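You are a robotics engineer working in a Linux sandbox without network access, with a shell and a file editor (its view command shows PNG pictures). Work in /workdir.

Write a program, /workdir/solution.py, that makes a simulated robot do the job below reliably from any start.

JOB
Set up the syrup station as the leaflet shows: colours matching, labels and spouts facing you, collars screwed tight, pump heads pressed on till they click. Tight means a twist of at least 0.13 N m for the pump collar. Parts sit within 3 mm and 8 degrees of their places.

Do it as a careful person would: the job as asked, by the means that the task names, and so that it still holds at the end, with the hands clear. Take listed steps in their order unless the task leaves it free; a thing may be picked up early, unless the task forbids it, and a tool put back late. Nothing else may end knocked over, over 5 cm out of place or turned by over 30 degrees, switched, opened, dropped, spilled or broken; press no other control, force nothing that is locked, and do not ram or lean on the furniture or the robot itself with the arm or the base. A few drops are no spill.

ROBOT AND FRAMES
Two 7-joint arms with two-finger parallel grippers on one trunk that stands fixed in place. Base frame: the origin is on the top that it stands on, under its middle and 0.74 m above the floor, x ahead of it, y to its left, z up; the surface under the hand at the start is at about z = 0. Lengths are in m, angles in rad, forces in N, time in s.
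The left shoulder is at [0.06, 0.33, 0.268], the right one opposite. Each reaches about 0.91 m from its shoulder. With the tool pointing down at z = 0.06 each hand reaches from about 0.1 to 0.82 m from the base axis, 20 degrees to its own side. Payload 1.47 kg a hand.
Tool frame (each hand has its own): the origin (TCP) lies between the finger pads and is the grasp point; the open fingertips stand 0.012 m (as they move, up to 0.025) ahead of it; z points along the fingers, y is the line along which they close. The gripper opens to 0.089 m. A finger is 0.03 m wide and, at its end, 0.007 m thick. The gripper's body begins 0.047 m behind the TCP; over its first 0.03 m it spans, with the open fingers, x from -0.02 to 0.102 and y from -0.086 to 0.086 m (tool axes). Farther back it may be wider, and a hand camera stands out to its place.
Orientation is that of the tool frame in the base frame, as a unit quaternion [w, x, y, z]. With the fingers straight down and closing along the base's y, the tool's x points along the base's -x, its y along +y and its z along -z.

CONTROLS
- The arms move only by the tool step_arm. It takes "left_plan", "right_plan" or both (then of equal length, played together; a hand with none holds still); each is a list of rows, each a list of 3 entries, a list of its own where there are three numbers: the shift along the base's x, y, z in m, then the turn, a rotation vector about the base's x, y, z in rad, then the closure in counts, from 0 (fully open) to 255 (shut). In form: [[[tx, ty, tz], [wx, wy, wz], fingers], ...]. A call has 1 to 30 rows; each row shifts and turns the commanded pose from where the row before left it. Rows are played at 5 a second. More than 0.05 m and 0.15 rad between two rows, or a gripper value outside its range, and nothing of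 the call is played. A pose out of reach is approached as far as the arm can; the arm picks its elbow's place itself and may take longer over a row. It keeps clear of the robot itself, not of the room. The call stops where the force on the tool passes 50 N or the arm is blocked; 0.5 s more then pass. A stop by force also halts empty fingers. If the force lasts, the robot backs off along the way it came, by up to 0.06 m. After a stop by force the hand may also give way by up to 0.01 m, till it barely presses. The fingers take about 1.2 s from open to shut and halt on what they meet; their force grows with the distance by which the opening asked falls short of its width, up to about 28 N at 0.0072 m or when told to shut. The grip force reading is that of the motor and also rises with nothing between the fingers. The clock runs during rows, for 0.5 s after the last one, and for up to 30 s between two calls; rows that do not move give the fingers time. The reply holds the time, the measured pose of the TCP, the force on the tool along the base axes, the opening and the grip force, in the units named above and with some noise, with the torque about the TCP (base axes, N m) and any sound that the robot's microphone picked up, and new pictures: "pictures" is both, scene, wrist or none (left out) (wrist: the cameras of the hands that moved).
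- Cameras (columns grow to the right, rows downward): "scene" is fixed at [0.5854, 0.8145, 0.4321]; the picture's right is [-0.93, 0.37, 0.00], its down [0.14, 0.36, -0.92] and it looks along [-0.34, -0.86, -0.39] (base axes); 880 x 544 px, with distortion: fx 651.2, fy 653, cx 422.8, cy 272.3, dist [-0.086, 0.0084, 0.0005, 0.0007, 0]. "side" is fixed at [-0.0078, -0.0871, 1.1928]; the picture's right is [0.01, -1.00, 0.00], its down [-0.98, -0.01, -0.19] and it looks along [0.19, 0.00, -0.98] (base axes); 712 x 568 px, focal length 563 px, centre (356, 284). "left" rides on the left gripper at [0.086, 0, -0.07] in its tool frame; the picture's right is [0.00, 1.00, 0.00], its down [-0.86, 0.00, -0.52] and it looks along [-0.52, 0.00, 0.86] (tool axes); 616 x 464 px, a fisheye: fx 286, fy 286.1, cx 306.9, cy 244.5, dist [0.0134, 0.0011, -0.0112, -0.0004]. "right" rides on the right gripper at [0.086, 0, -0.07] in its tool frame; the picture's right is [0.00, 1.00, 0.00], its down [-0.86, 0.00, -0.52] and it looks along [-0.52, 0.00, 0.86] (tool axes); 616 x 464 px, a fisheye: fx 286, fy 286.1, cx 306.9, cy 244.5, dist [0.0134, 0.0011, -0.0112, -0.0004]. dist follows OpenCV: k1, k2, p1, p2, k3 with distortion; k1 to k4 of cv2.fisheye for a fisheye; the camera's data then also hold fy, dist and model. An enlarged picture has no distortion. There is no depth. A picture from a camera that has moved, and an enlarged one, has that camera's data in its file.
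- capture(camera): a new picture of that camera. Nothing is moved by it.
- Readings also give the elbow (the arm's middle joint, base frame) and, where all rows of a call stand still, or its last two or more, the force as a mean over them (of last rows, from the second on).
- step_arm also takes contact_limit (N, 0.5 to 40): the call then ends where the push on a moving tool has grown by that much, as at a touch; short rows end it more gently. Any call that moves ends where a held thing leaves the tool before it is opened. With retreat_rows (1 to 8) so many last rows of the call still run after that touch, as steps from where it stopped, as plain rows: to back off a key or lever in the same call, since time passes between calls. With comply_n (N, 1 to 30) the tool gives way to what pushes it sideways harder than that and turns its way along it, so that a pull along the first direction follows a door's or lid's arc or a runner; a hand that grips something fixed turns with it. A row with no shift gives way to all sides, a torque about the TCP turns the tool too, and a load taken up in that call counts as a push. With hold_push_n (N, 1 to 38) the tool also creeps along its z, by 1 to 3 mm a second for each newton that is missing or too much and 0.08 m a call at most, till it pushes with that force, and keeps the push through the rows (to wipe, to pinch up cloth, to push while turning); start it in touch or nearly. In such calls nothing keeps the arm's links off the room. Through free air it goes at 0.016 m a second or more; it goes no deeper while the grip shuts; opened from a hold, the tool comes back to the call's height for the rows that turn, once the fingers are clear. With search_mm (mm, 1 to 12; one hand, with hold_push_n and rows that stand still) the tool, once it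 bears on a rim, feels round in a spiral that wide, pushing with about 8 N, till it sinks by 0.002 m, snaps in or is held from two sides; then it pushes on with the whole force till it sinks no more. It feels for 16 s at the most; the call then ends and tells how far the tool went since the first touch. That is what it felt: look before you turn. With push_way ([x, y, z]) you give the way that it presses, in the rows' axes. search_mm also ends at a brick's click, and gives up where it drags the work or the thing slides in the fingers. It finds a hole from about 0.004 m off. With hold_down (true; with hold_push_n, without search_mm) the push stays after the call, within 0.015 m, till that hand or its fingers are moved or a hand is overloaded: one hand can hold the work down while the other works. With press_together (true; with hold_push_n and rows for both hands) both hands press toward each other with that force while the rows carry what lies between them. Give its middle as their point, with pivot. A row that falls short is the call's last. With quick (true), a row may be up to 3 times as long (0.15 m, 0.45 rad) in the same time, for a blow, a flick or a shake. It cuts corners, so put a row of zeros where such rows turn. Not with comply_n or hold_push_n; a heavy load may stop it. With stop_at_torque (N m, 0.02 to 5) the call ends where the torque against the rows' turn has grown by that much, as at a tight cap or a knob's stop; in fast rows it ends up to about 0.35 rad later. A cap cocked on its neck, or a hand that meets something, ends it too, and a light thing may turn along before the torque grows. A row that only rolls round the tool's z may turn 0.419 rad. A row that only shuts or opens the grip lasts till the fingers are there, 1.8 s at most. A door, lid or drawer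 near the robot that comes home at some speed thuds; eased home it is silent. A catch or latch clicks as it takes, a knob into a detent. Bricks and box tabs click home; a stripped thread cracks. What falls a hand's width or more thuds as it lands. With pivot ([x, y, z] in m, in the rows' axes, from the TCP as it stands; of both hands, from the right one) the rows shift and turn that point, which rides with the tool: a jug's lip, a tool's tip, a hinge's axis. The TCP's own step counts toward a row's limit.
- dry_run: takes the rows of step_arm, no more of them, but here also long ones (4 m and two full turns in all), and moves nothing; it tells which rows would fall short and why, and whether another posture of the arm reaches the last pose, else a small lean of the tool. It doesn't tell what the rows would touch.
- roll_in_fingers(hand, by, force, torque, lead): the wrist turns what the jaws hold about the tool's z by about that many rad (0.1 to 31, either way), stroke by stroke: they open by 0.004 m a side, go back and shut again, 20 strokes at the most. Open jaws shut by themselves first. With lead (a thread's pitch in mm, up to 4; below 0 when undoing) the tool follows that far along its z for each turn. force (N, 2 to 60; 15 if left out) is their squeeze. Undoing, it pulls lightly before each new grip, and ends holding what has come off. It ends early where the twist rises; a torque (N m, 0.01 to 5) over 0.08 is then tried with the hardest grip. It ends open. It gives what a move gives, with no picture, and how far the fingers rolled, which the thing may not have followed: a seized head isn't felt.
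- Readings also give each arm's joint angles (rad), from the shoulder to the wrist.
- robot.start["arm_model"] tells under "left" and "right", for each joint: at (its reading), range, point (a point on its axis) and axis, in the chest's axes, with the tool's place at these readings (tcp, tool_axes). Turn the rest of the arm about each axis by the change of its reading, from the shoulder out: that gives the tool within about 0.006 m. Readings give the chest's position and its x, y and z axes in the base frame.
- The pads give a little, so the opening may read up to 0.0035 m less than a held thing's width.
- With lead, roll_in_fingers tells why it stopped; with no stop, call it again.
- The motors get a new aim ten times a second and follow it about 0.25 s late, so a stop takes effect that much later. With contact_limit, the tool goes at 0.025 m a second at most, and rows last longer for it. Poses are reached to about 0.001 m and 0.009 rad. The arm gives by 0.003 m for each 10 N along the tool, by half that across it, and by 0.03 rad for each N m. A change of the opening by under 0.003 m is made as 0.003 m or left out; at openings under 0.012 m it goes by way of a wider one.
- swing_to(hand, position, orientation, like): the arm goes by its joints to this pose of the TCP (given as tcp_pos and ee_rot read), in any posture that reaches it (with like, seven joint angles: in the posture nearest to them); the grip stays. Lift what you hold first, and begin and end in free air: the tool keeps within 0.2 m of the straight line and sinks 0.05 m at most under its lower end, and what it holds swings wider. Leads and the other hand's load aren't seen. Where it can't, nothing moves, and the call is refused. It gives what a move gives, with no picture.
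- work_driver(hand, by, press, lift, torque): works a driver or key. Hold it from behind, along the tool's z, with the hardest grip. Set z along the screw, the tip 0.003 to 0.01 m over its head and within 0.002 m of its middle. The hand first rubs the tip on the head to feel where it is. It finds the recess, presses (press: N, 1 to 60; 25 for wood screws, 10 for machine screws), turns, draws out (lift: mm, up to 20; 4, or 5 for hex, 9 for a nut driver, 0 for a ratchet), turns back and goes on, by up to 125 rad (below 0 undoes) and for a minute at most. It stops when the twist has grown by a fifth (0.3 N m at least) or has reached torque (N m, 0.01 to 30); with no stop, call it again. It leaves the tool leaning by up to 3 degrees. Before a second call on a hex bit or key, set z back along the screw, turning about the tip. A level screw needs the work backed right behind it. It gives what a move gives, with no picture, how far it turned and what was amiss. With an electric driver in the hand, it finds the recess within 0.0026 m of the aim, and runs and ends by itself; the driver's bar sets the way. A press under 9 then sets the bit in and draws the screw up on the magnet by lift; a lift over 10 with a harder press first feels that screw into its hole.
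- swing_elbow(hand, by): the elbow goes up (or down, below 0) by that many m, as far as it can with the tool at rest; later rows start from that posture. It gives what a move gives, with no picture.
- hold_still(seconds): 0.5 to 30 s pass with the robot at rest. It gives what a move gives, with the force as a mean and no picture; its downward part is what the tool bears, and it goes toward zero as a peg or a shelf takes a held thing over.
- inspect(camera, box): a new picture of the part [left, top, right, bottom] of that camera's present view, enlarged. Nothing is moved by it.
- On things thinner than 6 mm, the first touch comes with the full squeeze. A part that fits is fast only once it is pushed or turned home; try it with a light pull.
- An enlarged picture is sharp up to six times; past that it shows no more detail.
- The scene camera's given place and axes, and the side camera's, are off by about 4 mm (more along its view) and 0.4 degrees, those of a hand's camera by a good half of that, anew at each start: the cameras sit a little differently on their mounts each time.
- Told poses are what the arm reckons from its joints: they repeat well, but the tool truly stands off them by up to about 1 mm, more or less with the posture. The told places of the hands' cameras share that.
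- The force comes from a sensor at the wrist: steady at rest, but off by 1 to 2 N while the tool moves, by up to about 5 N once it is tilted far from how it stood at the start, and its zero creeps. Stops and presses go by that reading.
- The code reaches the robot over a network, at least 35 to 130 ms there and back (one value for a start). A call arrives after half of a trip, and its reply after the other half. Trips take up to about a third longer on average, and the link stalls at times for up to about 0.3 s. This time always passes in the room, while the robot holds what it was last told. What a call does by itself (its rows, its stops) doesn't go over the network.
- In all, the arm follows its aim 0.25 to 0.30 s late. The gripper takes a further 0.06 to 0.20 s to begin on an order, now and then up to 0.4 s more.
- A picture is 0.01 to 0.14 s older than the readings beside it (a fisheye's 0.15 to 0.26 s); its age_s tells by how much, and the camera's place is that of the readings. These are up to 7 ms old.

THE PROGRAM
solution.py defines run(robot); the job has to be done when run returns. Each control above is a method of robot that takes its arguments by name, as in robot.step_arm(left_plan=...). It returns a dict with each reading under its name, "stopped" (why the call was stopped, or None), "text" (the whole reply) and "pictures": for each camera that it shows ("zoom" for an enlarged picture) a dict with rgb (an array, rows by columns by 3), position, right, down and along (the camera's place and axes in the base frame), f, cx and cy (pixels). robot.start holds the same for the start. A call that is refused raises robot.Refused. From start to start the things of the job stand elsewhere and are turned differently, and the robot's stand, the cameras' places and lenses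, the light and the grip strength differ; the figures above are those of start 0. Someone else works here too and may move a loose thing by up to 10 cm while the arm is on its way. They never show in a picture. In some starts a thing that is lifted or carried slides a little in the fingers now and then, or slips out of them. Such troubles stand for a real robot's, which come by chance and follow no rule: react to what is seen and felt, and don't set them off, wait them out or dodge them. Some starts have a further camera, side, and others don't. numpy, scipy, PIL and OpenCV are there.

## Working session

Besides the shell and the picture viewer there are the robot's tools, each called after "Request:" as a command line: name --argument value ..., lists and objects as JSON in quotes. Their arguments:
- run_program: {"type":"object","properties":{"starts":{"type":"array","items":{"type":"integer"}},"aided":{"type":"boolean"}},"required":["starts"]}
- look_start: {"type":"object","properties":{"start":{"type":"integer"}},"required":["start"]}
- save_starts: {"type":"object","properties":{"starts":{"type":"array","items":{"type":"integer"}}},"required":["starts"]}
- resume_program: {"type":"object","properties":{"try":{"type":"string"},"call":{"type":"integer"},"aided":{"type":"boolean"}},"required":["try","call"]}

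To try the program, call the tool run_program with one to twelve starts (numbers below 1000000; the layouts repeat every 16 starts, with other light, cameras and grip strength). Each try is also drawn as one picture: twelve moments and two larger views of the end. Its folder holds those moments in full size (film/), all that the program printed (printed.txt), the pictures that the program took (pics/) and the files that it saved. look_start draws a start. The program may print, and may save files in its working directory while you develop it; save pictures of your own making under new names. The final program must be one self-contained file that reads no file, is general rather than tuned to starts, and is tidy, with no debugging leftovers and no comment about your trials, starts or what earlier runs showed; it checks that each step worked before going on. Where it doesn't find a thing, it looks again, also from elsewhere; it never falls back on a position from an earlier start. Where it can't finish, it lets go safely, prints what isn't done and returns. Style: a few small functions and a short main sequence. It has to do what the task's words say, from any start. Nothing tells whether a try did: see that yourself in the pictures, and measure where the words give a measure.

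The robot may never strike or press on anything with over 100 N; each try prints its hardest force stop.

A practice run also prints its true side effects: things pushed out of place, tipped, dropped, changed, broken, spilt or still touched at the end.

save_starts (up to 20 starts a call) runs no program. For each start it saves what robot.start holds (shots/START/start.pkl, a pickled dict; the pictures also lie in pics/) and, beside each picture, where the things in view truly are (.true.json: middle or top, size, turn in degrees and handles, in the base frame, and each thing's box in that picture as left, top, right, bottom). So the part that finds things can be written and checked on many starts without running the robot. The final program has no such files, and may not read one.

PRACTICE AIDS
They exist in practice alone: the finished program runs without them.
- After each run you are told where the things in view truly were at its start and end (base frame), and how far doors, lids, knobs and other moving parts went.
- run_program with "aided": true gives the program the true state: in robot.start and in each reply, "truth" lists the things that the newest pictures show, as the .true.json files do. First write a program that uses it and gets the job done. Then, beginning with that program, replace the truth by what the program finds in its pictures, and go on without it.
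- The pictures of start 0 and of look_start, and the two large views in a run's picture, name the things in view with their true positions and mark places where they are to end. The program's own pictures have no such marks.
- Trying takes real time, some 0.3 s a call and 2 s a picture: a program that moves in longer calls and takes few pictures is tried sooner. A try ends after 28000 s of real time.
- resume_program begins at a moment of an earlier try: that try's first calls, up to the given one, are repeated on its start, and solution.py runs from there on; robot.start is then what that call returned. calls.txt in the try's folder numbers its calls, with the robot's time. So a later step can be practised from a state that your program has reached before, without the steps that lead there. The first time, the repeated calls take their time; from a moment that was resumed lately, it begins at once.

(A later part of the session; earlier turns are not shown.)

View /workdir/dev/t.png

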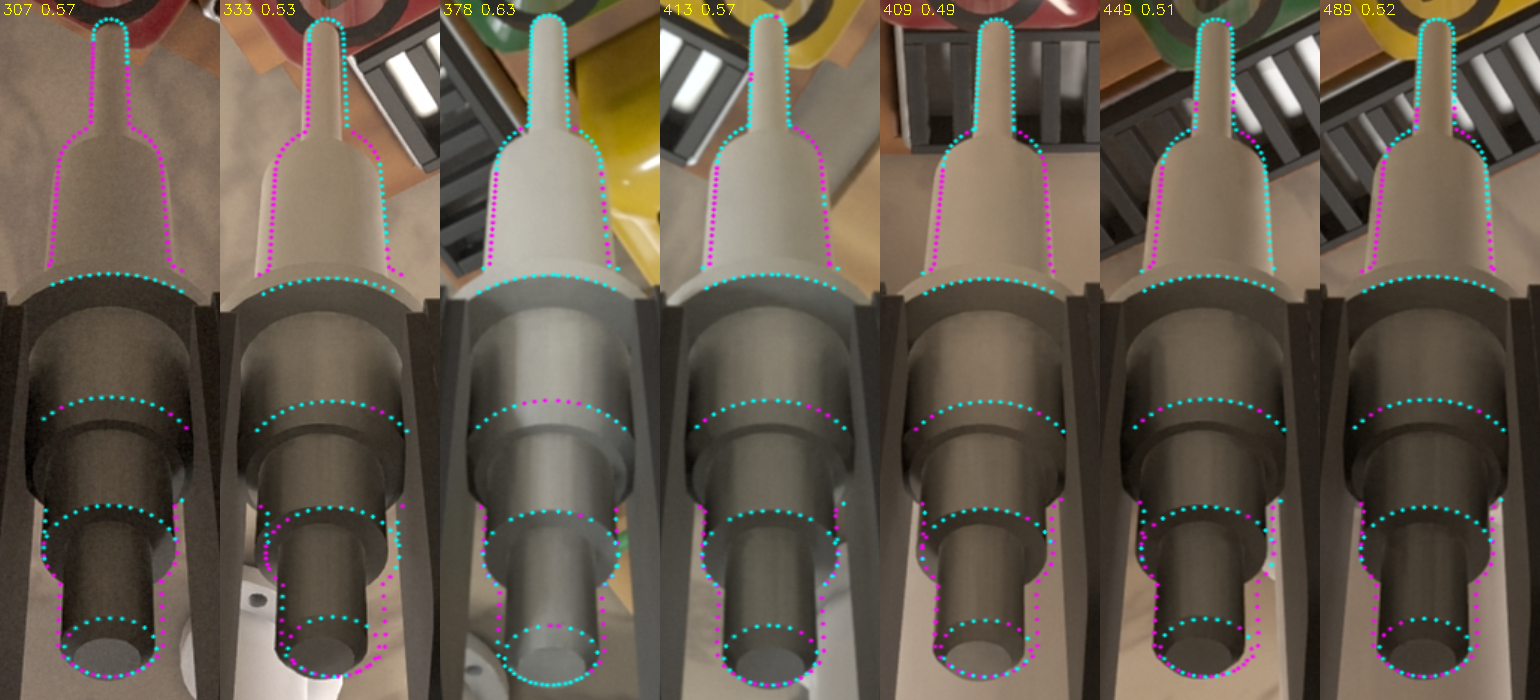

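```bash
cd /workdir && ls -la src dev runs && wc -l src/*
```

```text
dev:
total 18588
drwxr-xr-x 2 agent agent    4096 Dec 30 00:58 .
drwxr-xr-x 8 agent agent    4096 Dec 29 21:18 ..
-rw-r--r-- 1 agent agent    3716 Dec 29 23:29 bench.py
-rwxr-xr-x 1 agent agent     147 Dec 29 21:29 build.sh
-rw-r--r-- 1 agent agent     322 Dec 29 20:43 common.py
-rw-r--r-- 1 agent agent    3759 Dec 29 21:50 data.py
-rw-r--r-- 1 agent agent     498 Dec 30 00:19 ed.py
-rw-r--r-- 1 agent agent    2133 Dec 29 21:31 fake.py
-rw-r--r-- 1 agent agent    2253 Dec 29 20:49 fitrack.py
-rw-r--r-- 1 agent agent    7871 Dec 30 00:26 harness.py
-rw-r--r-- 1 agent agent   45264 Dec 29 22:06 layouts.pkl
-rwxr-xr-x 1 agent agent     270 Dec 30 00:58 lg
-rw-r--r-- 1 agent agent    1043 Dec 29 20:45 lib0.py
-rw-r--r-- 1 agent agent    4631 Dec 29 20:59 lib1.py
-rw-r--r-- 1 agent agent    3368 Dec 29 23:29 logs.py
-rw-r--r-- 1 agent agent 4313816 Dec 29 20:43 m0.png
-rw-r--r-- 1 agent agent 4388263 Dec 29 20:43 m1.png
-rw-r--r-- 1 agent agent 4404819 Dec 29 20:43 m2.png
-rw-r--r-- 1 agent agent 4282326 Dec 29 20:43 m3.png
-rw-r--r-- 1 agent agent    2233 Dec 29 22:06 mk_layouts.py
-rw-r--r-- 1 agent agent    1583 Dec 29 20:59 model14.py
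-rw-r--r-- 1 agent agent    1129 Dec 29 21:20 plan.py
-rw-r--r-- 1 agent agent     314 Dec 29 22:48 resume.py
-rw-r--r-- 1 agent agent    4969 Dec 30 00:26 sim.py
-rw-r--r-- 1 agent agent 1435601 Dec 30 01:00 t.png
-rw-r--r-- 1 agent agent     460 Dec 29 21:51 t_big.py
-rw-r--r-- 1 agent agent     915 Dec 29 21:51 t_big2.py
-rw-r--r-- 1 agent agent     751 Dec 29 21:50 t_fit.py
-rw-r--r-- 1 agent agent    1528 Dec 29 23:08 t_label.py
-rw-r--r-- 1 agent agent     823 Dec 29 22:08 t_leaf.py
-rw-r--r-- 1 agent agent    2504 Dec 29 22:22 t_plan.py
-rw-r--r-- 1 agent agent    1432 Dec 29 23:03 t_probe.py
-rw-r--r-- 1 agent agent    1690 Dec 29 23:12 t_scan.py
-rw-r--r-- 1 agent agent    3045 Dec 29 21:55 t_shape.py
-rw-r--r-- 1 agent agent     189 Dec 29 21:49 t_sheet.py
-rw-r--r-- 1 agent agent    2400 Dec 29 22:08 t_spots.py
-rw-r--r-- 1 agent agent    3700 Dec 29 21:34 t_survey.py
-rw-r--r-- 1 agent agent     538 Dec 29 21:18 t_swing.py
-rw-r--r-- 1 agent agent    1761 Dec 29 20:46 viz.py

runs:
total 216
drwxr-xr-x 46 agent agent 4096 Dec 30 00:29 .
drwxr-xr-x  8 agent agent 4096 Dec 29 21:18 ..
drwxr-xr-x  3 agent agent 4096 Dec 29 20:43 002_start1
drwxr-xr-x  4 agent agent 4096 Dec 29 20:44 003_start0
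drwxr-xr-x  4 agent agent 4096 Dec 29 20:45 004_start0
drwxr-xr-x  4 agent agent 4096 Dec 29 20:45 004_start4
drwxr-xr-x  4 agent agent 4096 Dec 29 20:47 005_start0
drwxr-xr-x  4 agent agent 4096 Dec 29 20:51 006_start14
drwxr-xr-x  4 agent agent 4096 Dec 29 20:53 007_start14
drwxr-xr-x  4 agent agent 4096 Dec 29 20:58 008_start14
drwxr-xr-x  4 agent agent 4096 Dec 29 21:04 009_start14
drwxr-xr-x  4 agent agent 4096 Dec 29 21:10 010_start14
drwxr-xr-x  4 agent agent 4096 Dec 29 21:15 011_start14
drwxr-xr-x  4 agent agent 4096 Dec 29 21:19 012_start13
drwxr-xr-x  4 agent agent 4096 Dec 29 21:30 013_start16
drwxr-xr-x  4 agent agent 4096 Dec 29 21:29 013_start17
drwxr-xr-x  4 agent agent 4096 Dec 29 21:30 013_start18
drwxr-xr-x  4 agent agent 4096 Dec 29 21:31 013_start19
drwxr-xr-x  4 agent agent 4096 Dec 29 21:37 014_start16
drwxr-xr-x  4 agent agent 4096 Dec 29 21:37 014_start17
drwxr-xr-x  4 agent agent 4096 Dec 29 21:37 014_start18
drwxr-xr-x  4 agent agent 4096 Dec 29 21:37 014_start19
drwxr-xr-x  4 agent agent 4096 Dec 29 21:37 014_start20
drwxr-xr-x  4 agent agent 4096 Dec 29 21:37 014_start21
drwxr-xr-x  4 agent agent 4096 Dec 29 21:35 014_start22
drwxr-xr-x  4 agent agent 4096 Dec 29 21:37 014_start23
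drwxr-xr-x  4 agent agent 4096 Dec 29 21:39 014_start24
drwxr-xr-x  4 agent agent 4096 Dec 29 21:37 014_start26
drwxr-xr-x  4 agent agent 4096 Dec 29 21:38 014_start27
drwxr-xr-x  4 agent agent 4096 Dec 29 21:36 014_start29
drwxr-xr-x  4 agent agent 4096 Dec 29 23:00 015_start0
drwxr-xr-x  4 agent agent 4096 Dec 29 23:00 015_start14
drwxr-xr-x  4 agent agent 4096 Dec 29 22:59 015_start3
drwxr-xr-x  4 agent agent 4096 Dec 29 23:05 016_start0
drwxr-xr-x  4 agent agent 4096 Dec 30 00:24 017_start0
drwxr-xr-x  4 agent agent 4096 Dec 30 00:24 017_start1
drwxr-xr-x  4 agent agent 4096 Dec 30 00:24 017_start14
drwxr-xr-x  4 agent agent 4096 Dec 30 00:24 017_start3
drwxr-xr-x  4 agent agent 4096 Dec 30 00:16 018_start0
drwxr-xr-x  4 agent agent 4096 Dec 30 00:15 018_start1
drwxr-xr-x  4 agent agent 4096 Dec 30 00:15 018_start14
drwxr-xr-x  4 agent agent 4096 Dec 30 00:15 018_start3
drwxr-xr-x  4 agent agent 4096 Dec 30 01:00 019_start0
drwxr-xr-x  4 agent agent 4096 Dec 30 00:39 019_start14
drwxr-xr-x  4 agent agent 4096 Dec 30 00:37 019_start3
drwxr-xr-x  4 agent agent 4096 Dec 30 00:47 019_start4
-rw-r--r--  1 agent agent  457 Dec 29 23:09 cal16.pkl
-rw-r--r--  1 agent agent  457 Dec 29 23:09 cal17.pkl
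-rw-r--r--  1 agent agent  457 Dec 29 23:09 cal18.pkl
-rw-r--r--  1 agent agent  457 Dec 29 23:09 cal19.pkl
-rw-r--r--  1 agent agent  457 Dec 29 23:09 cal20.pkl
-rw-r--r--  1 agent agent  457 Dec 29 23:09 cal21.pkl
-rw-r--r--  1 agent agent  457 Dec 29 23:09 cal23.pkl
-rw-r--r--  1 agent agent  457 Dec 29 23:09 cal26.pkl

src:
total 92
drwxr-xr-x 2 agent agent  4096 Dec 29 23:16 .
drwxr-xr-x 8 agent agent  4096 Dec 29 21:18 ..
-rw-r--r-- 1 agent agent  5922 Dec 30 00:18 1_geometry.py
-rw-r--r-- 1 agent agent  9179 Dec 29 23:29 2_arm.py
-rw-r--r-- 1 agent agent  4346 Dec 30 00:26 3_things.py
-rw-r--r-- 1 agent agent 11208 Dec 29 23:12 4_view.py
-rw-r--r-- 1 agent agent  8153 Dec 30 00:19 5_scene.py
-rw-r--r-- 1 agent agent 12063 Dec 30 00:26 6_finding.py
-rw-r--r-- 1 agent agent  9180 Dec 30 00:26 7_plan.py
-rw-r--r-- 1 agent agent  8127 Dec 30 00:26 8_handling.py
-rw-r--r-- 1 agent agent  2474 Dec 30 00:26 9_main.py
  148 src/1_geometry.py
  169 src/2_arm.py
   84 src/3_things.py
  193 src/4_view.py
  168 src/5_scene.py
  213 src/6_finding.py
  159 src/7_plan.py
  195 src/8_handling.py
   68 src/9_main.py
 1397 total
```

```bash
cd /workdir && cat src/1_*.py src/2_*.py src/3_*.py
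```

```text
"""Sets up the syrup station: pan, grate, bottles, pumps, collars and heads, in the leaflet's order.

Poses are 4 x 4 matrices in the base frame. A part's own frame has its origin under its middle and,
once it is in its place, the rack's axes: x to the back, y to the left, z up.
"""
from collections import namedtuple
from contextlib import suppress
from functools import cache, cached_property
from itertools import islice, pairwise, product

import cv2
import numpy as np
from scipy.ndimage import gaussian_filter, maximum_filter
from scipy.sparse.csgraph import dijkstra
from scipy.spatial import ConvexHull
from scipy.spatial.transform import Rotation


class Failed(Exception):
    """A step did not work."""


# ---------------------------------------------------------------- geometry

FAR = 0.045  # a gap that needs no closer look


def pose(x=0.0, y=0.0, z=0.0, yaw=0.0, pitch=0.0, roll=0.0):
    T = np.eye(4)
    if yaw or pitch or roll:
        T[:3, :3] = Rotation.from_euler("ZYX", [yaw, pitch, roll]).as_matrix()
    T[:3, 3] = x, y, z
    return T


def nudge(step):
    """The pose that shifts by step[:3] and turns by the rotation vector step[3:]."""
    T = np.eye(4)
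    T[:3, :3] = Rotation.from_rotvec(step[3:]).as_matrix()
    T[:3, 3] = step[:3]
    return T


def downward(x, y, z, yaw, pitch=0.0):
    """A tool pose with the fingers down and the camera looking along yaw; pitch tips the fingers that way."""
    return pose(x, y, z, yaw, np.pi - pitch)


def raised(T, height):
    return pose(z=height) @ T


def heading(T):
    return np.arctan2(T[1, 0], T[0, 0])


def apply(T, points):
    return points @ np.swapaxes(T[..., :3, :3], -1, -2) + T[..., None, :3, 3]


inverse = np.linalg.inv
norm = np.linalg.norm


def misfit(A, B, distance, angle):
    """Whether two poses lie further apart than this."""
    return norm(A[:3, 3] - B[:3, 3]) > distance or Rotation.from_matrix(A[:3, :3].T @ B[:3, :3]).magnitude() > angle


class Solid:
    """A box between two corners (mm) with its upright edges rounded off. Its profile gives heights and insets there."""

    def __init__(self, low, high, radius=0, at=np.eye(4), profile=None):
        self.low, self.high, self.radius, self.at = np.array(low, float), np.array(high, float), radius, at
        self.profile = profile or [(low[2], 0), (high[2], 0)]
        self.half = (self.high - self.low) / 2000
        self.frame = at @ pose(*(self.low + self.high) / 2000)
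        self.bounds = self.frame[:3, 3] + np.outer([-1, 1], np.abs(self.frame[:3, :3]) @ self.half)

    def moved(self, T):
        return Solid(self.low, self.high, self.radius, T @ self.at, self.profile)

    def grown(self, margin):
        return Solid(self.low - margin, self.high + margin, self.radius, self.at)

    def local(self, points):
        return (points - self.frame[:3, 3]) @ self.frame[:3, :3]

    def distance(self, points):
        radius = self.radius / 1000
        x, y, z = np.moveaxis(np.abs(self.local(points)) - self.half + [radius, radius, 0], -1, 0)
        side = np.hypot(np.maximum(x, 0), np.maximum(y, 0)) + np.minimum(np.maximum(x, y), 0) - radius
        return np.hypot(np.maximum(side, 0), np.maximum(z, 0)) + np.minimum(np.maximum(side, z), 0)

    def hides(self, points, eye):
        """Which of the points lie in or behind it, seen from the eye."""
        start = self.local(eye)
        ray = self.local(points) - start + 1e-12
        a, b = (-self.half - start) / ray, (self.half - start) / ray
        enter, leave = np.minimum(a, b).max(-1), np.maximum(a, b).min(-1)
        return (enter < leave) & (enter < 1) & (leave > 0)

    def ring(self, height, inset=0):
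        """Points round it at this height (mm), anticlockwise and this far in from its sides."""
        radius = max(self.radius - inset, 0.01) / 1000
        angles = np.pi / 2 * (np.arange(4)[:, None] + np.linspace(0.02, 0.98, 12 if self.radius else 1)).ravel()
        ways = np.c_[np.cos(angles), np.sin(angles)]
        flat = np.sign(ways) * (self.half[:2] - inset / 1000 - radius) + radius * ways
        return apply(self.frame, np.c_[flat, np.full(len(flat), (height - self.low[2]) / 1000 - self.half[2])])

    def corners(self):
        return np.vstack([self.ring(*level) for level in self.profile])

    def skin(self, spacing=0.012):
        """Points spread over its surface."""
        axes = [np.linspace(-h, h, int(np.ceil(2 * h / spacing)) + 1) for h in self.half]
        grid = np.array(list(product(*axes)))
        grid = grid[np.isclose(np.abs(grid), self.half).any(1)]
        core = np.clip(grid[:, :2], self.radius / 1000 - self.half[:2], self.half[:2] - self.radius / 1000)
        bulge = grid[:, :2] - core
        grid[:, :2] = core + bulge * np.minimum(1, self.radius / 1000 / (norm(bulge, axis=1, keepdims=True) + 1e-12))
        return apply(self.frame, grid)


def block(x, y, bottom, top, radius=0, at=np.eye(4), profile=None):
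    return Solid((-x, -y, bottom), (x, y, top), radius, at, profile)


def cylinder(radius, bottom, top, at=np.eye(4), bevel=0):
    return block(radius, radius, bottom, top, radius, at, [(bottom, 0), (top - bevel, 0), (top, bevel)])


def gaps(clouds, solids, radii=0.0):
    """How far each cloud of points (or balls) keeps from each solid: a row for each cloud, FAR at most."""
    low, high = clouds.min(1) - np.max(radii) - FAR, clouds.max(1) + np.max(radii) + FAR
    bounds = np.array([solid.bounds for solid in solids])
    near = ((low[:, None] < bounds[:, 1]) & (high[:, None] > bounds[:, 0])).all(2)
    table = np.full(near.shape, FAR)
    for column in np.flatnonzero(near.any(0)):
        table[near[:, column], column] = (solids[column].distance(clouds[near[:, column]]) - radii).min(1)
    return np.minimum(table, FAR)


def gap(points, solids):
    """The distance from each point to the nearest solid."""
    return np.min([solid.distance(points) for solid in solids], 0)




# ---------------------------------------------------------------- arms

OPEN = 0.0888
SHOULDERS = {"left": np.array([0.06, 0.33]), "right": np.array([0.06, -0.33])}
MAST = [cylinder(48, 0, 90), Solid((-90, -28, 88), (78, 28, 115)), cylinder(20, 0, 900, pose(z=0.1, pitch=-0.25))]
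COLUMNS = [cylinder(*size, pose(*at)) for at in SHOULDERS.values() for size in ((64, 0, 9), (50, 0, 170), (62, 170, 330))]
PLUGS = [Solid((-95, -30, 0), (-40, 30, 60), 10, pose(*at)) for at in SHOULDERS.values()]
TRUNK = MAST + COLUMNS + PLUGS
BARRED = [cylinder(*size, pose(*at)) for at in SHOULDERS.values() for size in ((71, 0, 170), (77, 170, 330))]  # to the hands
# Balls that cover an arm: the joint that each lies by, two joint axes, how far it lies along these, and its radius (mm).
BALLS = np.array([(1, 1, 2, *ball) for ball in ((65, 0, 60), (70, 60, 55), (55, 120, 55), (0, 160, 60), (0, 230, 55))]
                 + [(3, 3, 4, *ball) for ball in ((0, 0, 62), (-65, 0, 55))]
                 + [(5, 3, 4, *ball) for ball in ((-65, -290, 55), (-45, -240, 55), (0, -230, 55), (0, -175, 50))]
                 + [(5, 5, 4, *ball) for ball in ((-35, -125, 45), (-75, -70, 40), (-70, 0, 48), (0, 0, 52))]
                 + [(6, 5, 6, *ball) for ball in ((0, -115, 52), (0, -60, 48), (0, -10, 44))])


def fingertip(width):
    """How far the fingertips stand ahead of the TCP at this opening."""
    return np.interp(width, [0, 0.028, 0.052, 0.07, OPEN], [0.025, 0.0245, 0.022, 0.018, 0.012])


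def hand_solids(width):
    """The gripper in the tool frame: four finger pieces, then linkage, body and camera."""
    w, tip = width * 500, fingertip(width) * 1000
    fingers = [Solid((-15, min(s * w, s * (w + thick)), tip - back), (15, max(s * w, s * (w + thick)), tip - front))
               for s in (-1, 1) for thick, back, front in ((7, 12.5, 0), (12.5, 52, 12.5))]
    links = [Solid((-12, min(s * w, s * (w + 28)), tip - 68), (12, max(s * w, s * (w + 28)), tip - 52)) for s in (-1, 1)]
    return fingers + links + [Solid((-8, -55 - 0.7 * w, tip - 100), (8, 55 + 0.7 * w, tip - 68)),
                              Solid((-29, -52, -150), (29, 52, -47), 15), Solid((-60, -20, -135), (-29, 20, -88)),
                              Solid((29, -6, -140), (72, 6, -100)), Solid((72, -17, -107), (110, 17, -58))]


@cache
def hand_skin(width):
    return np.vstack([solid.skin(0.006 if index < 4 else 0.015) for index, solid in enumerate(hand_solids(width))])


class Arm:
    """One arm: its kinematics and its moves."""

    def __init__(self, robot, side):
        self.robot, self.side = robot, side
        model = {key: np.array(value) for key, value in robot.start["arm_model"][side].items()}
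        self.zero, self.limits, self.axes = model["at"], model["range"], model["axis"]
        self.points = model["point"] + robot.start["chest position"]
        self.home = np.eye(4)
        self.home[:3] = np.c_[model["tool_axes"].T, model["tcp"] + robot.start["chest position"]]
        self.twists = np.zeros((7, 4, 4))
        self.twists[:, :3, :3] = np.cross(np.eye(3), self.axes[:, None])
        self.twists[:, :3, 3] = np.cross(self.points, self.axes)
        self.closure, self.load, self.grasp, self.way_out = 0, None, None, None
        self.read(robot.start)
        self.aim = self.tool
        self.lens = robot.start["pictures"][side]
        self.mount = inverse(self.tool) @ camera_pose(self.lens)
        self.mount_error = np.eye(4)

    def forward(self, joints):
        """Tool poses, joint places and joint axes for rows of joint angles."""
        T, places, axes = np.tile(np.eye(4), (len(joints), 1, 1)), [], []
        for twist, point, axis, angle in zip(self.twists, self.points, self.axes, (joints - self.zero).T):
            places.append(T[:, :3, :3] @ point + T[:, :3, 3])
            axes.append(T[:, :3, :3] @ axis)
            angle = angle[:, None, None]
            T = T @ (np.eye(4) + np.sin(angle) * twist + (1 - np.cos(angle)) * (twist @ twist))
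        return T @ self.home, np.stack(places, 1), np.stack(axes, 1)

    def posture(self, tools, swivel):
        """Rough joint angles for these tool poses, with the elbow up and swung aside by the swivel."""
        joints = np.tile([0, 0, swivel, 1.9, 0, 1.2, 0], (len(tools), 1))
        x, y = (tools[:, :2, 3] - SHOULDERS[self.side]).T
        joints[:, 0] = np.arctan2(y, x) * np.sign(self.axes[0, 2]) - swivel
        turn = inverse(self.forward(joints)[0]) @ tools
        roll = np.arctan2(turn[:, 1, 0] - turn[:, 0, 1], turn[:, 0, 0] + turn[:, 1, 1])
        joints[:, 6] = roll * np.sign(self.axes[6] @ self.home[:3, 2])
        return joints

    def solve(self, tools, joints):
        """Joint angles for tool poses, near the given ones, and how far they keep from their ends (-1: out of reach)."""
        joints = joints.copy()
        for _ in range(20):
            T, places, axes = self.forward(joints)
            error = np.c_[tools[:, :3, 3] - T[:, :3, 3], 0.15 * np.cross(T[:, :3, :3], tools[:, :3, :3], axis=1).sum(2)]
            J = np.concatenate([np.cross(axes, T[:, None, :3, 3] - places), 0.3 * axes], 2)
            J[:, 2] = 0
            step = (J @ np.linalg.solve(J.swapaxes(1, 2) @ J + 1e-4 * np.eye(6), error[..., None]))[..., 0]
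            joints += step / np.maximum(1, np.abs(step).max(1, keepdims=True) / 0.4)
        joints[:, 6] = (joints[:, 6] + np.pi) % (2 * np.pi) - np.pi
        slack = np.minimum(joints - self.limits[:, 0], self.limits[:, 1] - joints)
        slack[:, 3] = np.minimum(slack[:, 3], joints[:, 3] - 0.55)  # the elbow is straight a little below this
        return joints, np.where(norm(error, axis=1) < 3e-4, slack.min(1), -1)

    def balls(self, joints):
        """The centres of the balls that cover the links, for rows of joint angles."""
        _, places, axes = self.forward(joints)
        joint, across, along = BALLS[:, :3].T
        shifts = BALLS[:, 3:4] * axes[:, across] + BALLS[:, 4:5] * axes[:, along]
        return places[:, joint] + np.sign(self.axes[0, 2]) * shifts / 1000

    def hand(self):
        return [solid.moved(self.tool) for solid in hand_solids(self.width)]

    def links(self, joints):
        return [block(radius, radius, -radius, radius, radius, pose(*point))
                for point, radius in zip(self.balls(joints[None])[0], BALLS[:, 5])]

    def body(self, joints):
        tool = self.forward(joints[None])[0][0]
        return [solid.moved(tool) for solid in hand_solids(self.width)] + self.links(joints)

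    def link_gaps(self, joints, obstacles):
        """How far the links keep from each obstacle, for rows of joint angles."""
        return gaps(self.balls(joints)[:, 4:], obstacles, BALLS[4:, 5] / 1000)

    def gaps(self, joints, skin, obstacles):
        """How far the links and these points on the tool keep from each obstacle, for rows of joint angles."""
        return np.minimum(gaps(apply(self.forward(joints)[0], skin), obstacles), self.link_gaps(joints, obstacles))

    def read(self, reply):
        self.tool = np.eye(4)
        self.tool[:3, :3] = Rotation.from_quat(np.roll(reply[f"{self.side}_ee_rot"], -1)).as_matrix()
        self.tool[:3, 3] = reply[f"{self.side}_tcp_pos"]
        self.joints = np.array(reply[f"{self.side}_joint angles"])
        self.width = reply[f"{self.side}_gripper_width"]
        self.force = np.array(reply[f"{self.side}_contact_force"])
        if self.load:
            self.load.pose = self.tool @ self.grasp
        return reply

    def rows_between(self, start, target, step):
        shift = target[:3, 3] - start[:3, 3]
        spin = Rotation.from_matrix(target[:3, :3] @ start[:3, :3].T).as_rotvec()
        count = max(1, int(np.ceil(max(norm(shift), norm(spin) / 4) / step)))
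        return [[(shift / count).tolist(), (spin / count).tolist(), self.closure]] * count

    def play(self, rows, **options):
        return self.read(self.robot.step_arm(**{f"{self.side}_plan": rows}, **options))

    def move(self, target, step=0.03, **options):
        """Goes straight to the pose, step metres a row. Tells whether it got there."""
        rows = self.rows_between(self.aim, target, step)
        for first in range(0, len(rows), 30):
            reply = self.play(rows[first:first + 30], **options)
            if reply["stopped"] or "out of reach" in reply["text"]:
                self.aim = self.tool
                return False
        self.aim = target
        return True

    def swing(self, joints):
        target = self.forward(joints[None])[0][0]
        reply = self.read(self.robot.swing_to(
            hand=self.side, position=target[:3, 3].tolist(), like=joints.tolist(),
            orientation=np.roll(Rotation.from_matrix(target[:3, :3]).as_quat(), 1).tolist()))
        self.aim = self.tool if reply["stopped"] else target
        if reply["stopped"]:
            raise Failed(f"the {self.side} arm was stopped on its way: {reply['stopped']}")

    def jaws(self, width):
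        self.closure = int(np.clip(round(255 * (1 - width / OPEN)), 0, 255))
        self.play([[[0, 0, 0], [0, 0, 0], self.closure]])

    def settle(self):
        self.read(self.robot.hold_still(seconds=0.5))


# ---------------------------------------------------------------- the things of the job

COLOURS = ("red", "green", "yellow")
POCKETS = [pose(0.0353, y, 0.010) for y in (0.088, 0, -0.088)]
RECESS = pose(-0.044, 0, 0.010)
HOLDERS = [pose(0.0655, y, 0.100) for y in (0.075, 0, -0.075)]
SHAPES = {
    "rack": [block(78, 140, 0, 16), Solid((-8, -140, 0), (78, 140, 42))],
    "stand": [block(87.5, 110, 0, 10), Solid((47, -110, 10), (84, 110, 100))]
    + [cylinder(3, 10, 19, pose(-0.031, y)) for y in (-0.075, 0, 0.075)],
    "leaflet": [block(1, 210, 8, 306, at=pose(-0.101, pitch=0.524)),
                Solid((-50, -210, 0), (97, 210, 85)), Solid((2, -210, 0), (70, 210, 175))],
    "pan": [block(26, 120, 0, 2)] + [block(1.4, 120, 0, 15.7, at=pose(x)) for x in (-0.0245, 0.0245)]
    + [block(26, 1.4, 0, 15.7, at=pose(y=y)) for y in (-0.1185, 0.1185)],
    "grate": [block(22, 116, 15, 20)] + [block(2, 116, 0, 20, at=pose(x)) for x in (-0.02, 0.02)],
    "bottle": [block(28, 28, 0, 103.5, 8, profile=[(0, 2), (2.5, 0), (86, 0), (92, 2), (103.5, 14.5)]), cylinder(13.3, 103.5, 122)],
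    "pump": [cylinder(13.5, 0, 4), cylinder(9, 4, 18), cylinder(6.2, 18, 29), cylinder(4.5, 29, 39, bevel=0.6),
             cylinder(7.5, -40, 0), cylinder(3, -88, -40)],
    "collar": [cylinder(17.75, 0, 17, bevel=2.2)],
    "head": [cylinder(14, 14, 27, bevel=2), cylinder(7.5, 0, 14), cylinder(3.5, 12, 48, pose(z=0.0198, pitch=-np.pi / 2)),
             cylinder(3.5, 0, 12.5, pose(-0.048, 0, 0.0198, pitch=-2.39))],
}
OUTLINED = {"rack": 2, "stand": 2, "leaflet": 1, "pan": 0, "grate": 0, "bottle": 1, "pump": 4, "collar": 1, "head": 4}
HOLE = np.diag([1.0, -1, 1, 1])  # turns a rim inside out
RIMS = {
    "rack": [block(29.1, 29.1, 0, 32, at=pocket) for pocket in POCKETS] + [block(27, 121.6, 0, 6, at=RECESS), SHAPES["rack"][1]],
    "pan": [block(25.8, 119.8, 0, 15.7, 3)],
    "grate": [block(22, 116, 0, 20)] + [block(18, 4, 0, 20, at=pose(y=y) @ HOLE) for y in (-0.106, -0.092, 0.092, 0.106)],
    "bottle": [cylinder(13.5, 0, 122), cylinder(9.2, 0, 122)] * 2,  # the lip counts double: the glass has faint edges
    "pump": SHAPES["pump"][:4],
    "collar": [cylinder(9.7, 0, 17)],
    "head": [cylinder(12, 0, 27), cylinder(7.5, -1, 0, pose(roll=np.pi)), cylinder(4.5, -1, 0, pose(roll=np.pi))],
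}
ROUND = ("pump", "collar")
SYMMETRY = {"pan": 2, "grate": 2, "bottle": 4, "pump": 12, "collar": 12}
TONES = {"rack": "wood", "stand": "wood", "leaflet": "white", "pan": "cool", "grate": "cool", "pump": "white", "collar": "dark"}


class Thing:
    """A thing of the job. A part belongs at the pose seat in the frame of its base."""

    def __init__(self, kind, base=None, seat=None, colour=None):
        self.kind, self.base, self.seat, self.colour = kind, base, seat, colour
        self.tone = colour or TONES[kind]
        self.pose, self.found, self.placed, self.done, self.setbacks = None, False, False, False, 0
        self.faces = []  # while a bottle's label is not known: the turns of the faces that may bear it

    def __str__(self):
        return f"{self.colour} {self.kind}" if self.colour else self.kind

    def solids(self):
        return [] if self.pose is None else [solid.moved(self.pose) for solid in SHAPES[self.kind]]

    def skin(self):
        return apply(self.pose, skin_of(self.kind))

    def goal(self):
        return self.base.pose @ self.seat

    def bases(self):
        return [self.base, *self.base.bases()] if self.base else []

    def is_seat(self, T):
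        """Whether the pose T lies at the part's place, however it is turned."""
        offset = T[:3, 3] - self.goal()[:3, 3] if self.base and self.base.found else np.ones(3)
        return norm(offset[:2]) < 0.0045 and abs(offset[2]) < 0.012

    def sits(self):
        """Whether the part is in its place and turned as it should be."""
        askew = min(abs(heading(inverse(self.goal() @ turn) @ self.pose)) for turn in turns(self.kind))
        return self.is_seat(self.pose) and (askew < 0.1 or self.kind in ROUND)


@cache
def skin_of(kind):
    return np.vstack([solid.skin() for solid in SHAPES[kind]])


def turns(kind):
    """The turns about its upright axis that leave a part the same."""
    count = 1 if kind == "bottle" else SYMMETRY.get(kind, 1)
    return [pose(yaw=yaw) for yaw in np.arange(count) * 2 * np.pi / count]
```

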